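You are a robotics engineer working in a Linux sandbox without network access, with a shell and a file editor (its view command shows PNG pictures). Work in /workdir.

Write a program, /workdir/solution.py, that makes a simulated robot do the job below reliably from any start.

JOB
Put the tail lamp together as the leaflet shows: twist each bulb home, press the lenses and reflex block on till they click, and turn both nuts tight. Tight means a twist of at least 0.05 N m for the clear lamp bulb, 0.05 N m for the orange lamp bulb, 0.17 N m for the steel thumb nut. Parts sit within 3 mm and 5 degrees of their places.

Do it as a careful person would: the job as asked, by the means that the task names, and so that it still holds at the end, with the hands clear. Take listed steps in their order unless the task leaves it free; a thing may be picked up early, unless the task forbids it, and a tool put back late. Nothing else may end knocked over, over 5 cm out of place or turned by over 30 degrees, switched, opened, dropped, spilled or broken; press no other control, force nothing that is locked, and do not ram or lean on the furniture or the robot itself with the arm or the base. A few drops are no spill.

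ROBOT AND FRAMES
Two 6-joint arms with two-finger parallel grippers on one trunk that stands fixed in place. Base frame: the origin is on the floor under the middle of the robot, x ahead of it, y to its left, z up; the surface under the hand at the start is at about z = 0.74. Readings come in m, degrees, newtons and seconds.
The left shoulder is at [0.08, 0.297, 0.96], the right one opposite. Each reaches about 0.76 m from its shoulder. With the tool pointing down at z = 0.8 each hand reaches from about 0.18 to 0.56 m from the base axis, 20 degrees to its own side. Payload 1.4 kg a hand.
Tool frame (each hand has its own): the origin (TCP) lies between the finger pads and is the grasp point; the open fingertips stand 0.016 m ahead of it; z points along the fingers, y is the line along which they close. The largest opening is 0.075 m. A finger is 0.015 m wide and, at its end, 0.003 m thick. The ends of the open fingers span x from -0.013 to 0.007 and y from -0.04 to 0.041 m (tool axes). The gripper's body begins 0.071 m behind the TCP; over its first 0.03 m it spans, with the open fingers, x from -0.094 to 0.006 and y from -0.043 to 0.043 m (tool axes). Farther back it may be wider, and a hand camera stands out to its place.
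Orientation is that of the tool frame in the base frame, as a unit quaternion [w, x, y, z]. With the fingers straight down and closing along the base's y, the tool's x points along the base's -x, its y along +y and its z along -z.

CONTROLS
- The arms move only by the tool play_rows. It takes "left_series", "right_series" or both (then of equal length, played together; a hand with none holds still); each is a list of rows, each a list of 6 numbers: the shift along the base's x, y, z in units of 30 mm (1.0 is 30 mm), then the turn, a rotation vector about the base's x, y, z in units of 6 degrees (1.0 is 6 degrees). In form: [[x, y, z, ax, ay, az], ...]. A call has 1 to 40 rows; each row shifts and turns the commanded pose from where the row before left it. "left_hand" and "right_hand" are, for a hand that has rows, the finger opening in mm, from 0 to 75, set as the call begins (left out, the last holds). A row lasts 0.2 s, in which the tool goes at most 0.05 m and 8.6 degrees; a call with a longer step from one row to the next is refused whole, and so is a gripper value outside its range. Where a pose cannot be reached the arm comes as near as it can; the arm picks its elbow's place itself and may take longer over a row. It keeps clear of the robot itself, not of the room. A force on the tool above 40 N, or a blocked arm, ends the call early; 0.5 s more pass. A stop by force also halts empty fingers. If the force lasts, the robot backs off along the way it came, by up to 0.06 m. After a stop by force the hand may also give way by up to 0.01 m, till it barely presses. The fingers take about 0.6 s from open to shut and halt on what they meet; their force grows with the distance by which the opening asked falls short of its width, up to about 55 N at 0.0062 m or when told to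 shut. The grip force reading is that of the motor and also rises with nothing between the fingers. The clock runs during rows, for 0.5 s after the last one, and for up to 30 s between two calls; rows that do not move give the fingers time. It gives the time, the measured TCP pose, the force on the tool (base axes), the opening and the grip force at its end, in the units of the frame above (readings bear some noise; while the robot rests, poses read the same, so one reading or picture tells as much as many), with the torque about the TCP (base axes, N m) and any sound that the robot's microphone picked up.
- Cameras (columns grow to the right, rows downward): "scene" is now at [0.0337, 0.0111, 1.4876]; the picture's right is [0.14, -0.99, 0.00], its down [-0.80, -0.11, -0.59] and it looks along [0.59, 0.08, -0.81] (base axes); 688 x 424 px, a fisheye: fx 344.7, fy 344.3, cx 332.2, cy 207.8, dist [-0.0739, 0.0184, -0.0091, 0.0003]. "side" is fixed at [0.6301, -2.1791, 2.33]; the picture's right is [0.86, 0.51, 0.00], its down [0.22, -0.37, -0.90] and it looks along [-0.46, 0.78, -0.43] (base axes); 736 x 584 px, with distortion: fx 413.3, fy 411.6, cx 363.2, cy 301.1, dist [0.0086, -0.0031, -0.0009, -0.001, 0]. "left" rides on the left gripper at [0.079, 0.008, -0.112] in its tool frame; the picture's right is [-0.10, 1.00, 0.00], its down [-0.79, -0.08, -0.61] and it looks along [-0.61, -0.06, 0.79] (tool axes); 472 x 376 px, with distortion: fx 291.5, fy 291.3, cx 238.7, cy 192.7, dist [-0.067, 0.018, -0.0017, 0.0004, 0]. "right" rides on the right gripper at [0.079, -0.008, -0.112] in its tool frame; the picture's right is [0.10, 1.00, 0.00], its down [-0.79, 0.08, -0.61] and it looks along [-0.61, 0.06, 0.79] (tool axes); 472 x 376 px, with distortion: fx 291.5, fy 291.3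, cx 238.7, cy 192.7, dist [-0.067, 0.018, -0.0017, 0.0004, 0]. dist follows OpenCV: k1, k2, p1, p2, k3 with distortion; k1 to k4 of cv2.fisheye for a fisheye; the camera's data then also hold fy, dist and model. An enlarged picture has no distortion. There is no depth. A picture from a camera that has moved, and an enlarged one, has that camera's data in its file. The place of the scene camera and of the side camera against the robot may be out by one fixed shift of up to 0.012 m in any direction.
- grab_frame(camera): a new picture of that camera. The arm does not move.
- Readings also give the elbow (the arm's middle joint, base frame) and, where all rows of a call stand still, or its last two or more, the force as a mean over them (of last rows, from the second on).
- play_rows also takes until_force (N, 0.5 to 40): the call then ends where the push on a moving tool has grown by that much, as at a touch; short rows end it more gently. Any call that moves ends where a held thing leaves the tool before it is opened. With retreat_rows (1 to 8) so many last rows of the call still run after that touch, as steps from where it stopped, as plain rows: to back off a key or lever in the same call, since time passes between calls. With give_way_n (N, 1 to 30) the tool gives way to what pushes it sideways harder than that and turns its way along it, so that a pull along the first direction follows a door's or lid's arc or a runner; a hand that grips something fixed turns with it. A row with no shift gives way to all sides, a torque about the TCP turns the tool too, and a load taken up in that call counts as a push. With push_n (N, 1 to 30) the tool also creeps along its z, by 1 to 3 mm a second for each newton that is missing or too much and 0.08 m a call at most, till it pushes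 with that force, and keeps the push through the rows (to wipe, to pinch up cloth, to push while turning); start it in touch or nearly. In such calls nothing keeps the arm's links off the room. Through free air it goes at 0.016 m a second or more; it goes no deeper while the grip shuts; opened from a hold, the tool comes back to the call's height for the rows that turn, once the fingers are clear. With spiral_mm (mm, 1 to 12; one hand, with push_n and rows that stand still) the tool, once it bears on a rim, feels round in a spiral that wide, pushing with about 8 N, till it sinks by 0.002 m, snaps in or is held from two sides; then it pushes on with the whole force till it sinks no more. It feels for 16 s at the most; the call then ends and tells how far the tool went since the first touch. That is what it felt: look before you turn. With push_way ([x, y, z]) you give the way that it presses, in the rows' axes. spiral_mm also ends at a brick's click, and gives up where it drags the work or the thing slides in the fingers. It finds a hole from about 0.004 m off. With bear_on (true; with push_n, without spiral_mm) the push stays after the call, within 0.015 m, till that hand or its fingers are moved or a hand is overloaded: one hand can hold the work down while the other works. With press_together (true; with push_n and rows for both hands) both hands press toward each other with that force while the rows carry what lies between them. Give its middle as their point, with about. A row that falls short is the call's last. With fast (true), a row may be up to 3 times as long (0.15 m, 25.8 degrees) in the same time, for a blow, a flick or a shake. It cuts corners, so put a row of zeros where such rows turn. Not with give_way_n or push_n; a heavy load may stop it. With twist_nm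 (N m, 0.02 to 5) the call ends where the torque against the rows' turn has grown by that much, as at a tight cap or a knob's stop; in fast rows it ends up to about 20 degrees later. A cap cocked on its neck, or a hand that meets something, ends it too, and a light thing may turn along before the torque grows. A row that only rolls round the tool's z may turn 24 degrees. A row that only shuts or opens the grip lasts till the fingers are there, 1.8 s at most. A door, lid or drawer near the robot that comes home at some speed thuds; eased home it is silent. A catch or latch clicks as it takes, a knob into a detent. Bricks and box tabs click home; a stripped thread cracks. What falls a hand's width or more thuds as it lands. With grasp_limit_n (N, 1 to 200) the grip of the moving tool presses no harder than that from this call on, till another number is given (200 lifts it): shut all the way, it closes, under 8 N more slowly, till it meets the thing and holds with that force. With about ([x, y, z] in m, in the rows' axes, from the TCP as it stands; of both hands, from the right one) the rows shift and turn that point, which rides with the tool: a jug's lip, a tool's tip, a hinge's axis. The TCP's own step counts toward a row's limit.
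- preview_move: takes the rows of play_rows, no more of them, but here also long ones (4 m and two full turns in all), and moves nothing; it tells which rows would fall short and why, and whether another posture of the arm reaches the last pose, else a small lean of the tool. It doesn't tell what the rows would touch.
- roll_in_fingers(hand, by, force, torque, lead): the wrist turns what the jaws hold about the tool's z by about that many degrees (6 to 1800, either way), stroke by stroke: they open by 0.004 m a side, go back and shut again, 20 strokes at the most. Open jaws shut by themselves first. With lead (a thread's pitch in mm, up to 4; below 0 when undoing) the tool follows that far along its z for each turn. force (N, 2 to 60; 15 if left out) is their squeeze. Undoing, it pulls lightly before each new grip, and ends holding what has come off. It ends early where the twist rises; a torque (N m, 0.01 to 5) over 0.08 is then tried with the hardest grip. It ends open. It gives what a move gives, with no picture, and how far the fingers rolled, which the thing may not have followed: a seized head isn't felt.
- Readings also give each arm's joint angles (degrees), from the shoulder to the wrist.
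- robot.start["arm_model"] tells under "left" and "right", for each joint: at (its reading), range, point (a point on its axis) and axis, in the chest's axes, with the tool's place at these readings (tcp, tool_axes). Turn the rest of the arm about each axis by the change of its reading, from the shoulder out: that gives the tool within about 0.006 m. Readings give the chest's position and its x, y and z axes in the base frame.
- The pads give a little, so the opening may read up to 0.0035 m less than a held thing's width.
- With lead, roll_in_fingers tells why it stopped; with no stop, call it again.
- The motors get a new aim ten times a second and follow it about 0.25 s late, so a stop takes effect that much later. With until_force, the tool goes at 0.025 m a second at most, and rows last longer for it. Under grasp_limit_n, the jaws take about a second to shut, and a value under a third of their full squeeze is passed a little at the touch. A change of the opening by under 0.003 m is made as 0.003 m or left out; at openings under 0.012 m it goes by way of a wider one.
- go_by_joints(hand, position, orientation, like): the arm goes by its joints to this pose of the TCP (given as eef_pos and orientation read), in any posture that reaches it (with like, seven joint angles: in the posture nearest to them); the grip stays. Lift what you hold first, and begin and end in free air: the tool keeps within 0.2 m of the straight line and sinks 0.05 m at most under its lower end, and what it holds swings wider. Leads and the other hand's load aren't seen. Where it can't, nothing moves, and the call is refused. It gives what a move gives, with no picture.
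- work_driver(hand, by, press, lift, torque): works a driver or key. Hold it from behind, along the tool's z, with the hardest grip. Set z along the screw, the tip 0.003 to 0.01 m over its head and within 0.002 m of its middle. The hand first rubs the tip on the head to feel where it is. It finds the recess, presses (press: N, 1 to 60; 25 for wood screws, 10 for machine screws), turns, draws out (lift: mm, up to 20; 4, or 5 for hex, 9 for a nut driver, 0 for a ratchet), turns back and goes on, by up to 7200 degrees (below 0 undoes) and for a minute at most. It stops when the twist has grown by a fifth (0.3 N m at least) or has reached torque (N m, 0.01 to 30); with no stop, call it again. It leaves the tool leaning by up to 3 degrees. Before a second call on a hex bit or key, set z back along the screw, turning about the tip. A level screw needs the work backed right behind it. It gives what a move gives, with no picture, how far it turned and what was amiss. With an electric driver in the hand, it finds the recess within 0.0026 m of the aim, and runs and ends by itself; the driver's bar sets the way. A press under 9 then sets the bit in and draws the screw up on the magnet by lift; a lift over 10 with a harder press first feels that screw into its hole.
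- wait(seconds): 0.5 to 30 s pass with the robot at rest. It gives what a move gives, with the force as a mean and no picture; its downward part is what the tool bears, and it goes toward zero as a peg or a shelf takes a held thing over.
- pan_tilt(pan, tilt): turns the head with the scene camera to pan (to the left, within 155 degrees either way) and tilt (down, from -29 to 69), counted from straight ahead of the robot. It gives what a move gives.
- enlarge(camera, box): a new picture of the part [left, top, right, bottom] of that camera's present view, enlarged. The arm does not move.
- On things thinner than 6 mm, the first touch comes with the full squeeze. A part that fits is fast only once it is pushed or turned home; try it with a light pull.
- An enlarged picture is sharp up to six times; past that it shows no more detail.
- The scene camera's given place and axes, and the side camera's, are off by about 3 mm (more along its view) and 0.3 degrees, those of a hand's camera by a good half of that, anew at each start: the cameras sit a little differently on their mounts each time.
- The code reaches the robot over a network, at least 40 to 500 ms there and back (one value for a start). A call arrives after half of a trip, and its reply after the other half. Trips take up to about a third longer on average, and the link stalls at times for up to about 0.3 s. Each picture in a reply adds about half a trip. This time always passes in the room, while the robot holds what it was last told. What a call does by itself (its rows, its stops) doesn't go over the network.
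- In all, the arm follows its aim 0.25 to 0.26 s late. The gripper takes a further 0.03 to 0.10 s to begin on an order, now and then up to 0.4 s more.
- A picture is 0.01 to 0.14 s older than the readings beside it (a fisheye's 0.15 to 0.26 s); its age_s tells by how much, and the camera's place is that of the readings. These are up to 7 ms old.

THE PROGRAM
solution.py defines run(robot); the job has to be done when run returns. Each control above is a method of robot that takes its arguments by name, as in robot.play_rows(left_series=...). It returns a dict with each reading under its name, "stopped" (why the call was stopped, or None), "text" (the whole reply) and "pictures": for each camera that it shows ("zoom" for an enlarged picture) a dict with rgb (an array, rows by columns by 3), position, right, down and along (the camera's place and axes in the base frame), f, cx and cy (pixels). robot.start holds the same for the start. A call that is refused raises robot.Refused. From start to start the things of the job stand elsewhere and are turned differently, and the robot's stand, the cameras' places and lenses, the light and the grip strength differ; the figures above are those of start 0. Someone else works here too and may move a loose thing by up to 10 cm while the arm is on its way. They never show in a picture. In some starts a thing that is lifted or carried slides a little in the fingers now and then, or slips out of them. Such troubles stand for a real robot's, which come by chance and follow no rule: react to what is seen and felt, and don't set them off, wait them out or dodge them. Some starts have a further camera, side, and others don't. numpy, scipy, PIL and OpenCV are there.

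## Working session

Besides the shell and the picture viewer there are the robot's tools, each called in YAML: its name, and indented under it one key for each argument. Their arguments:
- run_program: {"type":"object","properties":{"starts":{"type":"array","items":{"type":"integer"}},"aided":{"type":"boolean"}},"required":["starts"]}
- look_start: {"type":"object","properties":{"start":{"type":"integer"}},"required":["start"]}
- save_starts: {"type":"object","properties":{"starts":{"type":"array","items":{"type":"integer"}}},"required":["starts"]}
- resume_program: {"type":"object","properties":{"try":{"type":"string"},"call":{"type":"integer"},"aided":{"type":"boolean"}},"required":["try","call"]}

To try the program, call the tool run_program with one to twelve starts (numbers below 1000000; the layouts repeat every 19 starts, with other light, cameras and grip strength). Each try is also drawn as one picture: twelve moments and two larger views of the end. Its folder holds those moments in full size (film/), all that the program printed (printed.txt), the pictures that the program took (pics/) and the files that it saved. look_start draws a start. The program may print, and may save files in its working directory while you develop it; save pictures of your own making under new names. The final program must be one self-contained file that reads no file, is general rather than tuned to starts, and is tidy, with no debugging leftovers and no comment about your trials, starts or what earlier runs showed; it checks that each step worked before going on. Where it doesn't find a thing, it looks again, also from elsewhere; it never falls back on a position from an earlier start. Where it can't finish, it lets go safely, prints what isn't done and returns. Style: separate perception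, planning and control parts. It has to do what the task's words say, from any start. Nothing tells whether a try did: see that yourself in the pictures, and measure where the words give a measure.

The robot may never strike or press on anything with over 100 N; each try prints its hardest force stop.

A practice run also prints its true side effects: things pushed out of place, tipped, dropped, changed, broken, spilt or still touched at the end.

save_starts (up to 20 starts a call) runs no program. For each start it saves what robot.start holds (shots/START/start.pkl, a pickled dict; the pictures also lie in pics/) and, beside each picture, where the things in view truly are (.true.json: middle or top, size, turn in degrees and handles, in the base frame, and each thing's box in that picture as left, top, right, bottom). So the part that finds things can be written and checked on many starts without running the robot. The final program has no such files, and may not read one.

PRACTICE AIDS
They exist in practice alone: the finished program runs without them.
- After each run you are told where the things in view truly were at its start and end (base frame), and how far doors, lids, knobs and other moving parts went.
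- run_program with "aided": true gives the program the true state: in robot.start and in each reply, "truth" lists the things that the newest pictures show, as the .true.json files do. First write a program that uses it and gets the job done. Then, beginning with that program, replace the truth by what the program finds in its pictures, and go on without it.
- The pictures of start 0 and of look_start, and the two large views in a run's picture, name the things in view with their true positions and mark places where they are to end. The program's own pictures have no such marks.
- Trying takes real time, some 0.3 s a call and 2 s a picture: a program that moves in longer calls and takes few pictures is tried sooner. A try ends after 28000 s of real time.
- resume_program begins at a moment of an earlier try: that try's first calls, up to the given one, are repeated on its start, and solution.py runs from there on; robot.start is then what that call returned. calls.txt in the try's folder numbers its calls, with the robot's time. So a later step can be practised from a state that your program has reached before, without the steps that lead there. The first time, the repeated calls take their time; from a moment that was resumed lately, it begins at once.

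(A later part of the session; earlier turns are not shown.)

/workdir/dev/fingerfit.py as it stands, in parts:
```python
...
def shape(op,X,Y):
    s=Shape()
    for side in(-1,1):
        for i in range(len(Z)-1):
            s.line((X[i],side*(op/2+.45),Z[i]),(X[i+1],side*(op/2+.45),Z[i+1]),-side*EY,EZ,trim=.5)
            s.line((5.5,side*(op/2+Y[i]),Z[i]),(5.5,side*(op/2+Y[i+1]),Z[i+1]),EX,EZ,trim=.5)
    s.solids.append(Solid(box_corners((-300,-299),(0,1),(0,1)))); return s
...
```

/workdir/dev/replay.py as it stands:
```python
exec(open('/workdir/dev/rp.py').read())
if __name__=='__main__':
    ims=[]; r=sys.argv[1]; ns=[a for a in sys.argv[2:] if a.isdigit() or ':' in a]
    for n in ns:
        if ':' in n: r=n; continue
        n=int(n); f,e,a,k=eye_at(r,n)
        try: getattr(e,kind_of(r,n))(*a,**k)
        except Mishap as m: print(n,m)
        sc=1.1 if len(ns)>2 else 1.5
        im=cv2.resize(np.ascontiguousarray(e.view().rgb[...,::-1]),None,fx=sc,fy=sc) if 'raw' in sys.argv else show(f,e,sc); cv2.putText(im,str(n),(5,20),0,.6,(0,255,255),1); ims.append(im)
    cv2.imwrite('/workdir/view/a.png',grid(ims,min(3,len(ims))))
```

run_program:
  starts: [171,172,173,175,176,177,184,188,198,200,203,219]
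  aided: true

```text
start 171: the program ran to its end; ended at 1814 s after 1232 calls; force stops 0; side effects: none; picture: runs/047_start171/film.png
truly, at the start (base frame, m): lamp back plate middle [0.54, 0.065, 0.758], turned -90.0 degrees; lamp reflector middle [0.374, 0.388, 0.751], turned -94.0 degrees; lamp reflector middle [0.382, 0.281, 0.751], turned 2.0 degrees; lamp reflector middle [0.58, 0.351, 0.751], turned 130.0 degrees; lamp reflector middle [0.343, 0.119, 0.751], turned -39.0 degrees; lamp rim middle [0.659, 0.056, 0.746], turned -82.0 degrees; clear lamp bulb middle [0.439, -0.174, 0.751], turned -147.0 degrees; orange lamp bulb middle [0.38, 0.033, 0.751], turned -90.0 degrees; clear lamp bulb middle [0.689, 0.289, 0.751], turned 56.0 degrees; clear lamp bulb middle [0.452, 0.425, 0.751], turned 146.0 degrees; red lens middle [0.418, -0.258, 0.769], turned 64.0 degrees; orange lens middle [0.538, -0.288, 0.769], turned 67.0 degrees; clear lens middle [0.522, -0.168, 0.769], turned 79.0 degrees; red lens middle [0.648, -0.198, 0.769], turned -168.0 degrees; red reflex block middle [0.389, -0.07, 0.753], turned -144.0 degrees; steel thumb nut middle [0.512, 0.292, 0.748], turned -28.0 degrees
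truly, at the end (base frame, m): lamp back plate middle [0.534, 0.073, 0.758], turned -94.0 degrees; lamp reflector middle [0.537, 0.121, 0.769], turned -159.0 degrees; lamp reflector middle [0.533, 0.057, 0.769], turned -12.0 degrees; lamp reflector middle [0.529, -0.008, 0.769], turned 50.0 degrees; lamp reflector middle [0.542, 0.185, 0.769], turned -31.0 degrees; lamp rim middle [0.535, 0.073, 0.758], turned -94.0 degrees; orange lamp bulb middle [0.538, 0.121, 0.782], turned 3.0 degrees; clear lamp bulb middle [0.529, -0.007, 0.782], turned 175.0 degrees; clear lamp bulb middle [0.533, 0.057, 0.782], turned 155.0 degrees; red lens middle [0.529, -0.007, 0.781], turned 176.0 degrees; orange lens middle [0.538, 0.121, 0.781], turned 86.0 degrees; clear lens middle [0.533, 0.057, 0.781], turned 86.0 degrees; red lens middle [0.542, 0.185, 0.781], turned 176.0 degrees; red reflex block middle [0.526, -0.054, 0.765], turned -94.0 degrees; steel thumb nut middle [0.545, 0.241, 0.772], turned -44.0 degrees; steel thumb nut middle [0.524, -0.095, 0.772], turned 76.0 degrees
Mishap: a reflector nearby has been moved.
Mishap: the fingers missed the nut.

start 172: the program ran to its end; ended at 1984 s after 1195 calls; force stops 0; side effects: none; picture: runs/047_start172/film.png
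truly, at the start (base frame, m): lamp back plate middle [0.532, -0.021, 0.758], turned -90.0 degrees; lamp reflector middle [0.373, 0.093, 0.751], turned -57.0 degrees; lamp reflector middle [0.419, 0.292, 0.751], turned 114.0 degrees; lamp reflector middle [0.672, 0.253, 0.751], turned 114.0 degrees; lamp reflector middle [0.687, 0.399, 0.751], turned 96.0 degrees; lamp rim middle [0.638, 0.011, 0.746], turned -93.0 degrees; clear lamp bulb middle [0.451, -0.212, 0.751], turned 155.0 degrees; orange lamp bulb middle [0.371, -0.205, 0.751], turned -162.0 degrees; clear lamp bulb middle [0.376, 0.198, 0.751], turned -174.0 degrees; clear lamp bulb middle [0.503, 0.285, 0.751], turned -98.0 degrees; red lens middle [0.604, -0.344, 0.769], turned -19.0 degrees; orange lens middle [0.456, -0.29, 0.769], turned -86.0 degrees; clear lens middle [0.446, -0.416, 0.769], turned 56.0 degrees; red lens middle [0.659, -0.254, 0.769], turned 102.0 degrees; red reflex block middle [0.402, -0.092, 0.753], turned 118.0 degrees; steel thumb nut middle [0.538, 0.224, 0.748], turned -67.0 degrees
truly, at the end (base frame, m): lamp back plate middle [0.518, -0.014, 0.758], turned -94.0 degrees; lamp reflector middle [0.512, -0.094, 0.769], turned -92.0 degrees; lamp reflector middle [0.526, 0.097, 0.769], turned 90.0 degrees; lamp reflector middle [0.517, -0.03, 0.769], turned 71.0 degrees; lamp reflector middle [0.521, 0.033, 0.769], turned 38.0 degrees; lamp rim middle [0.518, -0.015, 0.758], turned -94.0 degrees; clear lamp bulb middle [0.517, -0.03, 0.782], turned 96.0 degrees; red lens middle [0.512, -0.094, 0.781], turned 86.0 degrees; orange lens middle [0.521, 0.034, 0.781], turned -4.0 degrees; clear lens middle [0.517, -0.03, 0.781], turned 86.0 degrees; red lens middle [0.526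, 0.097, 0.781], turned -94.0 degrees; red reflex block middle [0.509, -0.141, 0.765], turned 86.0 degrees; steel thumb nut middle [0.506, -0.182, 0.772], turned -152.0 degrees; steel thumb nut middle [0.53, 0.153, 0.772], turned -164.0 degrees
Mishap: the bulb may have been moved.
Mishap: the BACK lens does not sit as it should.
Mishap: something is in the right hand's way.

start 173: the program ran to its end; ended at 2215 s after 1244 calls; force stops 0; side effects: none; picture: runs/047_start173/film.png
truly, at the start (base frame, m): lamp back plate middle [0.545, -0.119, 0.758], turned -89.0 degrees; lamp reflector middle [0.657, 0.176, 0.751], turned 0.0 degrees; lamp reflector middle [0.389, 0.147, 0.751], turned 49.0 degrees; lamp reflector middle [0.58, 0.21, 0.751], turned 64.0 degrees; lamp reflector middle [0.44, 0.242, 0.751], turned 97.0 degrees; lamp rim middle [0.643, -0.134, 0.746], turned -90.0 degrees; clear lamp bulb middle [0.358, -0.284, 0.751], turned -131.0 degrees; orange lamp bulb middle [0.469, -0.085, 0.751], turned 128.0 degrees; clear lamp bulb middle [0.353, -0.066, 0.751], turned -142.0 degrees; clear lamp bulb middle [0.371, -0.15, 0.751], turned -65.0 degrees; red lens middle [0.504, -0.399, 0.769], turned -27.0 degrees; orange lens middle [0.445, -0.227, 0.769], turned -151.0 degrees; clear lens middle [0.41, -0.424, 0.769], turned 116.0 degrees; red lens middle [0.602, -0.416, 0.769], turned -174.0 degrees; red reflex block middle [0.438, -0.319, 0.753], turned 60.0 degrees; steel thumb nut middle [0.572, 0.322, 0.748], turned -30.0 degrees
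truly, at the end (base frame, m): lamp back plate middle [0.53, -0.109, 0.758], turned -96.0 degrees; lamp reflector middle [0.528, -0.126, 0.769], turned -45.0 degrees; lamp reflector middle [0.522, -0.189, 0.769], turned 2.0 degrees; lamp reflector middle [0.534, -0.062, 0.769], turned 19.0 degrees; lamp reflector middle [0.541, 0.002, 0.769], turned 70.0 degrees; lamp rim middle [0.531, -0.11, 0.758], turned -96.0 degrees; clear lamp bulb middle [0.528, -0.125, 0.782], turned 84.0 degrees; clear lamp bulb middle [0.541, 0.002, 0.782], turned 121.0 degrees; clear lamp bulb middle [0.522, -0.189, 0.782], turned 171.0 degrees; red lens middle [0.522, -0.189, 0.781], turned 85.0 degrees; orange lens middle [0.535, -0.062, 0.781], turned -96.0 degrees; clear lens middle [0.528, -0.125, 0.781], turned 174.0 degrees; red lens middle [0.541, 0.002, 0.781], turned -96.0 degrees; red reflex block middle [0.518, -0.236, 0.765], turned 84.0 degrees; steel thumb nut middle [0.514, -0.277, 0.772], turned 84.0 degrees

start 175: the program ran to its end; ended at 1921 s after 1178 calls; force stops 0; side effects: none; picture: runs/047_start175/film.png
truly, at the start (base frame, m): lamp back plate middle [0.536, 0.027, 0.758], turned -93.0 degrees; lamp reflector middle [0.389, 0.268, 0.751], turned 94.0 degrees; lamp reflector middle [0.539, 0.358, 0.751], turned -110.0 degrees; lamp reflector middle [0.407, 0.446, 0.751], turned 51.0 degrees; lamp reflector middle [0.631, 0.369, 0.751], turned -127.0 degrees; lamp rim middle [0.656, 0.047, 0.746], turned -93.0 degrees; clear lamp bulb middle [0.443, -0.043, 0.751], turned 88.0 degrees; orange lamp bulb middle [0.48, 0.077, 0.751], turned -12.0 degrees; clear lamp bulb middle [0.358, -0.163, 0.751], turned -137.0 degrees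; clear lamp bulb middle [0.584, 0.27, 0.751], turned -86.0 degrees; red lens middle [0.522, -0.318, 0.769], turned 42.0 degrees; orange lens middle [0.447, -0.216, 0.769], turned 152.0 degrees; clear lens middle [0.417, -0.305, 0.769], turned -9.0 degrees; red lens middle [0.667, -0.356, 0.769], turned 104.0 degrees; red reflex block middle [0.556, -0.214, 0.753], turned 139.0 degrees; steel thumb nut middle [0.473, 0.459, 0.748], turned 40.0 degrees
truly, at the end (base frame, m): lamp back plate middle [0.532, 0.034, 0.758], turned -97.0 degrees; lamp reflector middle [0.538, 0.082, 0.769], turned 48.0 degrees; lamp reflector middle [0.529, 0.018, 0.769], turned -167.0 degrees; lamp reflector middle [0.546, 0.145, 0.769], turned 3.0 degrees; lamp reflector middle [0.522, -0.046, 0.769], turned 166.0 degrees; lamp rim middle [0.532, 0.034, 0.758], turned -97.0 degrees; clear lamp bulb middle [0.522, -0.046, 0.782], turned -147.0 degrees; orange lamp bulb middle [0.538, 0.081, 0.782], turned 134.0 degrees; clear lamp bulb middle [0.53, 0.018, 0.782], turned 119.0 degrees; red lens middle [0.522, -0.046, 0.781], turned 83.0 degrees; orange lens middle [0.538, 0.081, 0.781], turned 83.0 degrees; clear lens middle [0.53, 0.018, 0.781], turned -7.0 degrees; red lens middle [0.546, 0.145, 0.781], turned -7.0 degrees; red reflex block middle [0.515, -0.092, 0.765], turned -97.0 degrees; steel thumb nut middle [0.51, -0.133, 0.772], turned -44.0 degrees; steel thumb nut middle [0.553, 0.2, 0.772], turned -178.0 degrees

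start 176: the program ran to its end; ended at 2163 s after 1341 calls; force stops 0; side effects: none; picture: runs/047_start176/film.png
truly, at the start (base frame, m): lamp back plate middle [0.543, 0.058, 0.758], turned -92.0 degrees; lamp reflector middle [0.423, 0.366, 0.751], turned -100.0 degrees; lamp reflector middle [0.374, 0.24, 0.751], turned -98.0 degrees; lamp rim middle [0.677, 0.058, 0.746], turned -97.0 degrees; clear lamp bulb middle [0.679, 0.315, 0.751], turned 139.0 degrees; orange lamp bulb middle [0.454, 0.238, 0.751], turned -90.0 degrees; clear lamp bulb middle [0.43, -0.03, 0.751], turned 146.0 degrees; clear lamp bulb middle [0.368, 0.153, 0.751], turned 162.0 degrees; red lens middle [0.627, -0.278, 0.769], turned -115.0 degrees; orange lens middle [0.46, -0.183, 0.769], turned -96.0 degrees; clear lens middle [0.436, -0.315, 0.769], turned 92.0 degrees; red lens middle [0.645, -0.407, 0.769], turned 4.0 degrees; red reflex block middle [0.431, -0.105, 0.753], turned 106.0 degrees; steel thumb nut middle [0.6, 0.299, 0.748], turned -37.0 degrees; steel thumb nut middle [0.498, 0.382, 0.748], turned 48.0 degrees
truly, at the end (base frame, m): lamp back plate middle [0.533, 0.061, 0.758], turned -97.0 degrees; lamp reflector middle [0.539, 0.109, 0.769], turned -155.0 degrees; lamp reflector middle [0.547, 0.172, 0.769], turned -113.0 degrees; lamp reflector middle [0.531, 0.045, 0.769], turned 129.0 degrees; lamp rim middle [0.533, 0.061, 0.758], turned -98.0 degrees; clear lamp bulb middle [0.547, 0.172, 0.782], turned 24.0 degrees; orange lamp bulb middle [0.539, 0.109, 0.782], turned 139.0 degrees; clear lamp bulb middle [0.531, 0.045, 0.782], turned -23.0 degrees; clear lamp bulb middle [0.523, -0.018, 0.782], turned 82.0 degrees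; red lens middle [0.523, -0.018, 0.781], turned -7.0 degrees; orange lens middle [0.539, 0.109, 0.781], turned -97.0 degrees; clear lens middle [0.531, 0.045, 0.781], turned 83.0 degrees; red lens middle [0.547, 0.172, 0.781], turned -98.0 degrees; red reflex block middle [0.517, -0.065, 0.765], turned 83.0 degrees; steel thumb nut middle [0.512, -0.105, 0.772], turned -59.0 degrees; steel thumb nut middle [0.554, 0.228, 0.772], turned 27.0 degrees
Mishap: the bulb does not go into its seat.

start 177: the program ran to its end; ended at 2298 s after 1233 calls; force stops 0; side effects: none; picture: runs/047_start177/film.png
truly, at the start (base frame, m): lamp back plate middle [0.535, -0.05, 0.758], turned -90.0 degrees; lamp reflector middle [0.374, 0.003, 0.751], turned -5.0 degrees; lamp reflector middle [0.468, 0.242, 0.751], turned 72.0 degrees; lamp reflector middle [0.333, 0.129, 0.751], turned 46.0 degrees; lamp reflector middle [0.413, 0.32, 0.751], turned 18.0 degrees; lamp rim middle [0.649, -0.001, 0.746], turned 89.0 degrees; clear lamp bulb middle [0.346, -0.179, 0.751], turned -22.0 degrees; orange lamp bulb middle [0.448, -0.132, 0.751], turned -94.0 degrees; clear lamp bulb middle [0.383, -0.149, 0.751], turned -144.0 degrees; clear lamp bulb middle [0.407, 0.141, 0.751], turned -151.0 degrees; red lens middle [0.412, -0.325, 0.769], turned 17.0 degrees; orange lens middle [0.677, -0.322, 0.769], turned -1.0 degrees; clear lens middle [0.503, -0.285, 0.769], turned 100.0 degrees; red lens middle [0.616, -0.45, 0.769], turned 11.0 degrees; red reflex block middle [0.441, -0.209, 0.753], turned -99.0 degrees; steel thumb nut middle [0.385, 0.389, 0.748], turned -72.0 degrees
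truly, at the end (base frame, m): lamp back plate middle [0.53, -0.043, 0.758], turned -96.0 degrees; lamp reflector middle [0.522, -0.123, 0.769], turned -29.0 degrees; lamp reflector middle [0.542, 0.068, 0.769], turned 45.0 degrees; lamp reflector middle [0.529, -0.06, 0.769], turned 20.0 degrees; lamp reflector middle [0.535, 0.004, 0.769], turned -27.0 degrees; lamp rim middle [0.531, -0.043, 0.758], turned -96.0 degrees; clear lamp bulb middle [0.542, 0.068, 0.782], turned 17.0 degrees; orange lamp bulb middle [0.535, 0.004, 0.782], turned 33.0 degrees; clear lamp bulb middle [0.522, -0.123, 0.782], turned 111.0 degrees; clear lamp bulb middle [0.528, -0.059, 0.782], turned 52.0 degrees; red lens middle [0.522, -0.123, 0.781], turned 84.0 degrees; orange lens middle [0.535, 0.004, 0.781], turned 84.0 degrees; clear lens middle [0.528, -0.059, 0.781], turned 84.0 degrees; red lens middle [0.542, 0.068, 0.781], turned -6.0 degrees; red reflex block middle [0.517, -0.17, 0.765], turned -96.0 degrees; steel thumb nut middle [0.548, 0.124, 0.772], turned 22.0 degrees
Mishap: the rim slipped out of the fingers.

start 184: the program ran to its end; ended at 2151 s after 1215 calls; force stops 0; side effects: none; picture: runs/047_start184/film.png
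truly, at the start (base frame, m): lamp back plate middle [0.475, -0.249, 0.758], turned -95.0 degrees; lamp reflector middle [0.332, -0.087, 0.751], turned 95.0 degrees; lamp reflector middle [0.502, 0.115, 0.751], turned 164.0 degrees; lamp reflector middle [0.657, 0.173, 0.751], turned 51.0 degrees; lamp reflector middle [0.545, 0.221, 0.751], turned -128.0 degrees; lamp rim middle [0.602, -0.264, 0.746], turned -86.0 degrees; clear lamp bulb middle [0.328, 0.051, 0.751], turned -164.0 degrees; orange lamp bulb middle [0.325, -0.247, 0.751], turned 114.0 degrees; clear lamp bulb middle [0.691, 0.058, 0.751], turned 117.0 degrees; clear lamp bulb middle [0.435, 0.01, 0.751], turned 119.0 degrees; red lens middle [0.565, -0.545, 0.769], turned 139.0 degrees; orange lens middle [0.342, -0.344, 0.769], turned 177.0 degrees; clear lens middle [0.379, -0.635, 0.769], turned -170.0 degrees; red lens middle [0.352, -0.506, 0.769], turned 40.0 degrees; red reflex block middle [0.456, -0.556, 0.753], turned -123.0 degrees; steel thumb nut middle [0.378, 0.117, 0.748], turned -75.0 degrees
truly, at the end (base frame, m): lamp back plate middle [0.469, -0.245, 0.758], turned -100.0 degrees; lamp reflector middle [0.478, -0.198, 0.769], turned 124.0 degrees; lamp reflector middle [0.466, -0.26, 0.769], turned 11.0 degrees; lamp rim middle [0.469, -0.245, 0.758], turned -100.0 degrees; clear lamp bulb middle [0.456, -0.324, 0.782], turned -177.0 degrees; red lens middle [0.456, -0.324, 0.781], turned -100.0 degrees; orange lens middle [0.477, -0.197, 0.781], turned 170.0 degrees; clear lens middle [0.467, -0.26, 0.781], turned -10.0 degrees; red lens middle [0.488, -0.134, 0.781], turned 170.0 degrees; red reflex block middle [0.448, -0.37, 0.765], turned -100.0 degrees; steel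 thumb nut middle [0.441, -0.41, 0.772], turned -162.0 degrees; steel thumb nut middle [0.498, -0.079, 0.772], turned 137.0 degrees

start 188: the program ran to its end; ended at 2044 s after 1284 calls; force stops 0; side effects: none; picture: runs/047_start188/film.png
truly, at the start (base frame, m): lamp back plate middle [0.538, -0.031, 0.758], turned -92.0 degrees; lamp reflector middle [0.421, 0.346, 0.751], turned -172.0 degrees; lamp reflector middle [0.447, 0.233, 0.751], turned 65.0 degrees; lamp reflector middle [0.581, 0.364, 0.751], turned 15.0 degrees; lamp reflector middle [0.604, 0.213, 0.751], turned -96.0 degrees; lamp rim middle [0.656, -0.049, 0.746], turned -88.0 degrees; clear lamp bulb middle [0.427, -0.207, 0.751], turned -164.0 degrees; orange lamp bulb middle [0.498, -0.296, 0.751], turned -100.0 degrees; clear lamp bulb middle [0.366, 0.053, 0.751], turned 8.0 degrees; clear lamp bulb middle [0.437, 0.165, 0.751], turned 134.0 degrees; red lens middle [0.687, -0.4, 0.769], turned -60.0 degrees; orange lens middle [0.402, -0.313, 0.769], turned 131.0 degrees; clear lens middle [0.467, -0.458, 0.769], turned -83.0 degrees; red lens middle [0.59, -0.28, 0.769], turned -2.0 degrees; red reflex block middle [0.381, -0.119, 0.753], turned -166.0 degrees; steel thumb nut middle [0.378, 0.184, 0.748], turned 159.0 degrees
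truly, at the end (base frame, m): lamp back plate middle [0.526, -0.02, 0.758], turned -97.0 degrees; lamp reflector middle [0.532, 0.026, 0.769], turned 152.0 degrees; lamp reflector middle [0.54, 0.091, 0.769], turned 46.0 degrees; lamp reflector middle [0.517, -0.1, 0.769], turned -30.0 degrees; lamp reflector middle [0.524, -0.036, 0.769], turned -143.0 degrees; lamp rim middle [0.526, -0.021, 0.758], turned -97.0 degrees; clear lamp bulb middle [0.517, -0.1, 0.782], turned 6.0 degrees; red lens middle [0.54, 0.091, 0.781], turned -7.0 degrees; orange lens middle [0.532, 0.027, 0.781], turned 173.0 degrees; clear lens middle [0.524, -0.036, 0.781], turned -97.0 degrees; red lens middle [0.517, -0.1, 0.781], turned 83.0 degrees; red reflex block middle [0.511, -0.147, 0.765], turned -97.0 degrees; steel thumb nut middle [0.546, 0.146, 0.772], turned -121.0 degrees; steel thumb nut middle [0.506, -0.187, 0.772], turned -16.0 degrees
Mishap: the reflector does not show where it should be.

start 198: the program ran to its end; ended at 2463 s after 1340 calls; force stops 0; side effects: none; picture: runs/047_start198/film.png
truly, at the start (base frame, m): lamp back plate middle [0.592, -0.05, 0.758], turned -91.0 degrees; lamp reflector middle [0.569, 0.211, 0.751], turned -16.0 degrees; lamp reflector middle [0.427, -0.092, 0.751], turned -161.0 degrees; lamp reflector middle [0.451, 0.338, 0.751], turned 26.0 degrees; lamp reflector middle [0.408, 0.032, 0.751], turned -172.0 degrees; lamp rim middle [0.727, -0.067, 0.746], turned -87.0 degrees; clear lamp bulb middle [0.445, -0.316, 0.751], turned 177.0 degrees; orange lamp bulb middle [0.498, 0.22, 0.751], turned 129.0 degrees; clear lamp bulb middle [0.676, 0.17, 0.751], turned -22.0 degrees; clear lamp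 bulb middle [0.498, 0.13, 0.751], turned 150.0 degrees; red lens middle [0.577, -0.498, 0.769], turned -38.0 degrees; orange lens middle [0.468, -0.43, 0.769], turned 16.0 degrees; clear lens middle [0.565, -0.316, 0.769], turned -92.0 degrees; red lens middle [0.447, -0.204, 0.769], turned -69.0 degrees; steel thumb nut middle [0.434, 0.116, 0.748], turned 98.0 degrees
truly, at the end (base frame, m): lamp back plate middle [0.555, -0.062, 0.758], turned -99.0 degrees; lamp reflector middle [0.572, 0.048, 0.769], turned -15.0 degrees; lamp reflector middle [0.552, -0.078, 0.769], turned 177.0 degrees; lamp rim middle [0.556, -0.062, 0.758], turned -99.0 degrees; orange lamp bulb middle [0.562, -0.015, 0.782], turned 140.0 degrees; clear lamp bulb middle [0.543, -0.141, 0.782], turned 59.0 degrees; red lens middle [0.572, 0.049, 0.781], turned -9.0 degrees; orange lens middle [0.562, -0.015, 0.781], turned 81.0 degrees; clear lens middle [0.553, -0.078, 0.781], turned -99.0 degrees; red lens middle [0.543, -0.141, 0.781], turned -99.0 degrees; red reflex block middle [0.536, -0.188, 0.765], turned 81.0 degrees; steel thumb nut middle [0.581, 0.104, 0.772], turned -167.0 degrees; steel thumb nut middle [0.529, -0.228, 0.772], turned 19.0 degrees

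start 200: the program ran to its end; ended at 2696 s after 1496 calls; force stops 0; side effects: none; picture: runs/047_start200/film.png
truly, at the start (base frame, m): lamp back plate middle [0.58, -0.018, 0.758], turned -46.0 degrees; lamp reflector middle [0.351, 0.163, 0.751], turned 50.0 degrees; lamp reflector middle [0.186, 0.153, 0.751], turned 134.0 degrees; lamp reflector middle [0.295, 0.253, 0.751], turned -20.0 degrees; lamp reflector middle [0.351, -0.039, 0.751], turned 31.0 degrees; lamp rim middle [0.618, 0.085, 0.746], turned -45.0 degrees; clear lamp bulb middle [0.562, -0.29, 0.75], turned -75.0 degrees; orange lamp bulb middle [0.291, 0.086, 0.751], turned -146.0 degrees; clear lamp bulb middle [0.413, -0.074, 0.751], turned 127.0 degrees; clear lamp bulb middle [0.305, 0.018, 0.751], turned 163.0 degrees; red lens middle [0.791, -0.149, 0.769], turned 13.0 degrees; orange lens middle [0.631, -0.239, 0.769], turned 152.0 degrees; clear lens middle [0.538, -0.184, 0.769], turned 152.0 degrees; red lens middle [0.743, -0.278, 0.769], turned -120.0 degrees; red reflex block middle [0.72, -0.383, 0.753], turned 46.0 degrees; steel thumb nut middle [0.433, 0.263, 0.748], turned -34.0 degrees
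truly, at the end (base frame, m): lamp back plate middle [0.421, 0.139, 0.758], turned -56.0 degrees; lamp reflector middle [0.394, 0.179, 0.769], turned 42.0 degrees; lamp reflector middle [0.466, 0.073, 0.769], turned -14.0 degrees; lamp reflector middle [0.358, 0.231, 0.769], turned -36.0 degrees; lamp reflector middle [0.43, 0.125, 0.769], turned 40.0 degrees; lamp rim middle [0.422, 0.138, 0.758], turned -56.0 degrees; clear lamp bulb middle [0.358, 0.231, 0.782], turned 3.0 degrees; orange lamp bulb middle [0.394, 0.178, 0.782], turned 150.0 degrees; clear lamp bulb middle [0.43, 0.126, 0.782], turned -137.0 degrees; clear lamp bulb middle [0.467, 0.073, 0.782], turned -136.0 degrees; red lens middle [0.467, 0.073, 0.781], turned 34.0 degrees; orange lens middle [0.394, 0.178, 0.781], turned -146.0 degrees; clear lens middle [0.43, 0.126, 0.781], turned -146.0 degrees; red lens middle [0.358, 0.231, 0.781], turned -56.0 degrees; red reflex block middle [0.493, 0.034, 0.765], turned 124.0 degrees; steel thumb nut middle [0.326, 0.277, 0.772], turned 29.0 degrees
Mishap: something is in the right hand's way.
Mishap: the rim slipped out of the fingers.

start 203: the program ran to its end; ended at 2223 s after 1306 calls; force stops 0; side effects: none; picture: runs/047_start203/film.png
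truly, at the start (base frame, m): lamp back plate middle [0.475, -0.249, 0.758], turned -95.0 degrees; lamp reflector middle [0.332, -0.087, 0.751], turned 95.0 degrees; lamp reflector middle [0.502, 0.115, 0.751], turned 164.0 degrees; lamp reflector middle [0.657, 0.173, 0.751], turned 51.0 degrees; lamp reflector middle [0.545, 0.221, 0.751], turned -128.0 degrees; lamp rim middle [0.602, -0.264, 0.746], turned -86.0 degrees; clear lamp bulb middle [0.328, 0.051, 0.751], turned -164.0 degrees; orange lamp bulb middle [0.325, -0.247, 0.751], turned 114.0 degrees; clear lamp bulb middle [0.691, 0.058, 0.751], turned 117.0 degrees; clear lamp bulb middle [0.435, 0.01, 0.751], turned 119.0 degrees; red lens middle [0.565, -0.545, 0.769], turned 139.0 degrees; orange lens middle [0.342, -0.344, 0.769], turned 177.0 degrees; red lens middle [0.352, -0.506, 0.769], turned 40.0 degrees; red reflex block middle [0.456, -0.556, 0.753], turned -123.0 degrees; steel thumb nut middle [0.378, 0.117, 0.748], turned -75.0 degrees; steel thumb nut middle [0.571, 0.01, 0.748], turned -150.0 degrees
truly, at the end (base frame, m): lamp back plate middle [0.471, -0.246, 0.758], turned -96.0 degrees; lamp reflector middle [0.476, -0.199, 0.769], turned 127.0 degrees; lamp reflector middle [0.469, -0.262, 0.769], turned 25.0 degrees; lamp rim middle [0.471, -0.245, 0.758], turned -96.0 degrees; red lens middle [0.462, -0.325, 0.781], turned -96.0 degrees; orange lens middle [0.476, -0.198, 0.781], turned 173.0 degrees; clear lens middle [0.469, -0.262, 0.781], turned -7.0 degrees; red lens middle [0.483, -0.134, 0.781], turned 174.0 degrees; red reflex block middle [0.457, -0.372, 0.765], turned 84.0 degrees; steel thumb nut middle [0.452, -0.413, 0.772], turned -158.0 degrees; steel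 thumb nut middle [0.489, -0.079, 0.772], turned -28.0 degrees
Mishap: the nut does not sit in the fingers as it should.
Mishap: the nut slipped out of the fingers.
Mishap: the nut lies otherwise than it seemed to.
Mishap: the nut lies otherwise than it seemed to.

start 219: the program ran to its end; ended at 2687 s after 1462 calls; force stops 0; side effects: none; picture: runs/047_start219/film.png
truly, at the start (base frame, m): lamp back plate middle [0.58, -0.018, 0.758], turned -46.0 degrees; lamp reflector middle [0.351, 0.162, 0.751], turned 50.0 degrees; lamp reflector middle [0.186, 0.153, 0.751], turned 133.0 degrees; lamp reflector middle [0.295, 0.253, 0.751], turned -20.0 degrees; lamp reflector middle [0.351, -0.04, 0.751], turned 31.0 degrees; lamp rim middle [0.618, 0.085, 0.746], turned -46.0 degrees; clear lamp bulb middle [0.561, -0.29, 0.75], turned -75.0 degrees; orange lamp bulb middle [0.291, 0.086, 0.751], turned -146.0 degrees; clear lamp bulb middle [0.413, -0.074, 0.751], turned 127.0 degrees; clear lamp bulb middle [0.305, 0.018, 0.751], turned 163.0 degrees; red lens middle [0.791, -0.149, 0.769], turned 13.0 degrees; orange lens middle [0.63, -0.239, 0.769], turned 152.0 degrees; clear lens middle [0.538, -0.185, 0.769], turned 152.0 degrees; red lens middle [0.743, -0.278, 0.769], turned -120.0 degrees; red reflex block middle [0.72, -0.383, 0.753], turned 46.0 degrees; steel thumb nut middle [0.434, 0.263, 0.748], turned -34.0 degrees
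truly, at the end (base frame, m): lamp back plate middle [0.414, 0.136, 0.758], turned -63.0 degrees; lamp reflector middle [0.392, 0.179, 0.769], turned 26.0 degrees; lamp reflector middle [0.362, 0.235, 0.769], turned -37.0 degrees; lamp reflector middle [0.421, 0.122, 0.769], turned 45.0 degrees; lamp rim middle [0.414, 0.135, 0.758], turned -63.0 degrees; orange lamp bulb middle [0.392, 0.178, 0.782], turned 153.0 degrees; clear lamp bulb middle [0.451, 0.065, 0.782], turned -133.0 degrees; clear lamp bulb middle [0.422, 0.122, 0.782], turned 166.0 degrees; red lens middle [0.363, 0.235, 0.781], turned 27.0 degrees; orange lens middle [0.392, 0.178, 0.781], turned -153.0 degrees; clear lens middle [0.422, 0.122, 0.781], turned -153.0 degrees; red lens middle [0.451, 0.065, 0.781], turned 27.0 degrees; red reflex block middle [0.473, 0.023, 0.765], turned -63.0 degrees; steel thumb nut middle [0.337, 0.285, 0.772], turned 40.0 degrees; steel thumb nut middle [0.492, -0.013, 0.772], turned -62.0 degrees
Mishap: the reflector does not show where it should be.
```

```bash
cd /workdir && cat > dev/brief <<'E'
#!/bin/bash
# only the unusual events
/workdir/dev/sum.sh $1 | python -c "
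import sys,re
for l in sys.stdin:
    if l.startswith(' ') :
        l='|'.join(p for p in l.split('|') if re.search(r'\*\*|F:|miss|drag|\(|s\.\.s|ss|tw.*tw|ppp',p))
    if l.strip(): print(l.strip()[:1500],end=' ' if not l.startswith('END') else '\n')
"
E
chmod +x dev/brief; dev/brief 047
```

```text
== 047_start171 59 Lref 20>20 F:ref **61 a reflector nearby has been moved** |1070 Lnut 45>45 **1083 the fingers missed the nut** END 1232 t=1814 undone 0 real 2378 cpu 116
== 047_start172 296 Lbul -35>45 **298 the bulb may have been moved** |422 Rlen 25>25 m. m. **454 the BACK lens does not sit as it should**p!p |661 Rblo 15>15 m **684 something is in the right hand's way** END 1195 t=1984 undone 0 real 2426 cpu 134
== 047_start173 422 Rlen 15>15 m. m.s..s.!p END 1244 t=2215 undone 0 real 2758 cpu 125
== 047_start175 END 1178 t=1921 undone 0 real 2432 cpu 125
== 047_start176 287 Lbul 40>-40 m.s..s..s..s..s..s. **417 the bulb does not go into its seat** END 1341 t=2163 undone 0 real 2768 cpu 180
== 047_start177 664 Rrim 0>0t(678 stopped in row 8 (right hand): the held) **678 the rim slipped out of the fingers** F:rim |1053 drag F:nut END 1233 t=2297 undone 0 real 2667 cpu 123
== 047_start184 348 drag F:bul |367 drag F:bul |388 drag F:bul |407 drag F:bul END 1215 t=2151 undone 0 real 2641 cpu 174
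== 047_start188 79 Lref 25>25 F:ref **81 the reflector does not show where it should be** |1121 drag F:nut END 1284 t=2044 undone 0 real 2566 cpu 145
== 047_start198 636 Llen 65>65 m. m.s..s..s..!p |776 Rrim 45>45 m.s..s. END 1340 t=2462 undone 0 real 2902 cpu 128
== 047_start200 685 Rlen 65>65t **692 something is in the right hand's way** F:len |876 Lrim -20>-20(888 stopped in row 3 (left hand): the held t) **888 the rim slipped out of the fingers** END 1496 t=2696 undone 0 real 3124 cpu 225
== 047_start203 358 drag F:bul |379 drag F:bul |398 drag F:bul |415 drag F:bul |434 drag F:bul |974 Lnut 35>35. **984 the nut does not sit in the fingers as it should**(985 stopped in row 1 (left hand): the held t) **985 the nut slipped out of the fingers** F:nut |999 Lnut 35>35 **1001 the nut lies otherwise than it seemed to** |1034 Rnut -35>45t **1036 the nut lies otherwise than it seemed to** END 1306 t=2222 undone 0 real 2793 cpu 310
== 047_start219 52 Lref 0>0t F:ref **54 the reflector does not show where it should be** |112 Lref 0>0 m.s..s. END 1462 t=2687 undone 0 real 3117 cpu 196
```

```bash
cd /workdir && W=140 dev/lg 047:176 287 450 'PICK|inspect|close_in|MISHAP' | head -32; W=140 dev/lg 047:176 305 325 'locate'; echo; W=140 dev/lg 047:171 1070 1100 | head -16
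```

```text
287 PICK left clear bulb [399.7 -59.1 751.3] lean 40 > -40 STOP bulb cost 6.6 q [-39.4 46.6 99. 7.5 -30.8 43.5]
291 close_in -> [-0.4 -0.2 25.3] [-0.2 -0. -0.3]
295 close_in -> [-0.6 -0. -0.2] [-0.2 -0.1 -0.2]
298 inspect bulb x1 sup 0.96 [0.3 0.3 -1.1] [-0.5 -0.8 -0.4] op 23.5 T[130.9 -147.4 34.] tilt 81 est[126. -147.6 36.5] 
301 inspect bulb x1 sup 0.76 [0.6 1. 0.1] [-2. -7.3 -1.9] op 23.3 T[-109.2 1.3 76.] tilt 4 est[-112.5 -1.2 78.1] 
303 close_in -> [0.4 0.2 52.5] [-0. 0.1 -0.]
305 close_in -> [-0.4 0.1 4.4] [-0.1 -0.1 -0.]
308 inspect bulb x6 sup 0.71 [-0.8 -0.1 -0.7] [0.1 -5.5 0.3] op 23.3 T[-108.3 2.3 57.] tilt 12 est[-113.2 0.1 57.5] 
316 inspect bulb x6 sup 0.69 [-0.4 -0.1 0.6] [-1.5 -3.4 -2.4] op 23.3 T[-110.3 3.2 57.] tilt 17 est[-113.9 0.9 56.4] 
320 close_in -> [0.3 -0.7 5.] [0.7 -0.3 -0.]
323 inspect bulb x6 sup 0.71 [-1.3 -0. 0.5] [-0.1 -4.5 0.2] op 23.3 T[-108.3 2.3 57.] tilt 21 est[-111.7 0.1 54.9] 
333 inspect bulb x6 sup 0.72 [0.3 0. 0.3] [-0. 2.3 -0.2] op 23.3 T[-111.3 2.2 57.] tilt 24 est[-114.2 0.7 55.4] 
341 close_in -> [0.2 -0.2 3.2] [0.1 0.1 0.]
344 inspect bulb x6 sup 0.74 [-0.1 -0. 0.2] [0. 0.1 0.] op 23.3 T[-110.2 1.2 57.] tilt 24 est[-113.4 0.5 54.3] 
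352 inspect bulb x6 sup 0.71 [0.3 -0. -0.1] [0.3 1.3 0.4] op 23.3 T[-112.2 1.1 56.] tilt 23 est[-115.7 -0.3 54.] 
362 close_in -> [0.1 0.7 1.2] [0.2 0.7 0.4]
365 inspect bulb x6 sup 0.71 [-0.2 -0.1 0.] [0. -0.8 0.1] op 23.3 T[-107.3 2.4 57.] tilt 22 est[-110.4 1.6 55.2] 
373 inspect bulb x6 sup 0.69 [0.1 0.4 0.1] [-1. 0.8 -1.7] op 23.3 T[-108.2 1.3 57.] tilt 22 est[-111.9 -0.1 54.7] 
383 close_in -> [2.5 -0.2 4.2] [0.5 -0.5 -0.1]
386 inspect bulb x6 sup 0.67 [-0. -0.1 -0.] [0.1 0. 0.2] op 23.3 T[-108.3 3.3 57.] tilt 23 est[-111.8 2.3 55.1] 
396 inspect bulb x6 sup 0.70 [-0. -0.2 -0.] [0.4 -0.2 0.7] op 23.3 T[-109.3 2.3 57.] tilt 22 est[-113.2 1.2 54.7] 
404 close_in -> [0. 0.1 2.4] [0.5 -0. 0.]
407 inspect bulb x6 sup 0.74 [-0.3 -0.2 -0.1] [0.4 -1.9 0.8] op 23.3 T[-108.2 1.3 57.] tilt 22 est[-112.3 -0.3 54.6] 
415 inspect bulb x6 sup 0.70 [0.5 0.4 -0.] [-0.5 2.7 -0.9] op 23.3 T[-111.2 0.2 56.] tilt 23 est[-114.3 -1.1 54.5] 
417 MISHAP the bulb does not go into its seat
429 PICK left clear bulb [559.5 298.2 751.3] lean 40 > -40 BACK bulb cost 6.8 q [-2.5 42. 111.9 -12.2 6. -7.1]
433 close_in -> [-0.1 -0.7 26.9] [0.2 -0. -0.2]
435 close_in -> [0.1 0.5 1.4] [0.3 0.2 -0.2]
438 inspect bulb x1 sup 0.93 [-0.5 -0.1 0.7] [0.4 0.1 0.4] op 23.3 T[-234. -5.3 35.] tilt 80 est[-233.6 -5.6 35.4] 
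441 inspect bulb x1 sup 0.93 [-0.3 0.1 1.5] [-0.1 0.2 -0.1] op 23.3 T[15.1 -1.2 77.] tilt 1 est[15. -0.9 78.2] 
441 close_in -> [-1. 1. 54.2] [0.4 -0.3 0.2]
443 close_in -> [0.6 0.6 4.7] [0.6 -0.3 0.3]
305 locate l plate x1 sup 0.96/0.92 n604 [0.3 0.7 -0.] [-0.1 -0. 0.1] slide [-0. -0.1 0. -0.] 
307 locate l plate x1 sup 0.96/0.93 n617 [0.2 0.6 0.4] [0. 0.1 -0.] slide [0. -0.1 0. 0.] 
315 locate l plate x1 sup 0.97/0.93 n598 [0.6 0.6 0.3] [-0.1 -0.1 0.1] slide [-0. -0.1 0. -0.] 
318 locate l plate x1 sup 0.96/0.92 n585 [-0.8 0. -1.8] [0. 0.1 0.] slide [0. -0. 0. -0.] 
320 locate l plate x1 sup 0.97/0.94 n596 [-0.4 -2.4 1.] [0. -0. -0.2] slide [0.1 0.2 0. 0.1] 
322 locate l plate x1 sup 0.97/0.93 n594 [-0.1 0.4 -0.] [0. -0. 0.] slide [-0. -0.1 0. -0.] 

1070 take_stock calls 2 missing [] head [25.6 -0.9 1486.5] real 1850 cpu 106
1070 PICK left grey nut [683.3 396.4 748.] lean 45 > 45 right nut cost 7.9 q [7.5 70.4 56. 9.3 3.6 -3.5]
1073 locate l nut x1 sup 0.88/0.88 n72 [-1. 0.5 0.] [0. -0. 0.] slide [0.3 -0.1 0. -0.2] 
1075 locate l nut x1 sup 0.81/0.81 n69 [-0.3 -0.2 1.4] [0. -0.1 -0.] slide [0.1 0.1 0. 0.1] 
1075 close_in -> [-1. 0.1 26.4] [-0.2 -0. 0.1]
1077 locate l nut x4 sup 0.76/0.76 n66 [-0.9 0.4 -0.4] [-0. -0. 0.] slide [2. 0. 0. 0.6] 
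1079 locate l nut x5 sup 0.78/0.78 n55 [-8.8 -0.2 -10.6] [0.2 -1.3 0.] slide [5.9 1.1 0. -7.5] 
1081 locate l nut x2 sup 0.89/0.89 n75 [11.5 -1.3 6.7] [0. 0.2 -0.] slide [-0.6 -0. 0. -0.] 
1081 close_in -> [14. -1.7 9.1] [0.4 0.2 0.3]
1083 MISHAP the fingers missed the nut
1088 take_stock calls 2 missing [] head [25.6 -0.9 1486.5] real 1868 cpu 108
1088 PICK left grey nut [683.9 396.8 748.] lean 45 > 45 right nut cost 8.1 q [10.7 71.9 52.8 12.2 -12.3 12.6]
1091 locate l nut x1 sup 0.90/0.90 n70 [-2.7 -1.1 -0.3] [-0. 0. 0.] slide [0.6 0.4 0. 0.6] 
1093 locate l nut x1 sup 0.78/0.78 n70 [-0.8 0.2 0.7] [-0. -0. 0.] slide [0.2 -0. 0. 0.1] 
1093 close_in -> [-0.8 0.2 28.5] [-0. -0.1 -0.5]
1095 locate l nut x3 sup 0.76/0.76 n68 [-0.2 0.2 0.2] [-0. -0. 0.] slide [0.1 -0.1 0. 0.] 
```

```bash
cd /workdir && python dev/replay.py 047:176 298 301 308 && cp view/a.png view/b.png && python dev/replay.py 047:171 1077 1079 1081 && python - <<'E'
import cv2,numpy as np
a,b=cv2.imread('/workdir/view/a.png'),cv2.imread('/workdir/view/b.png'); w=min(a.shape[1],b.shape[1]); cv2.imwrite('/workdir/view/a.png',np.vstack([b[:,:w],a[:,:w]]))
E
```

```text
(no output)
```

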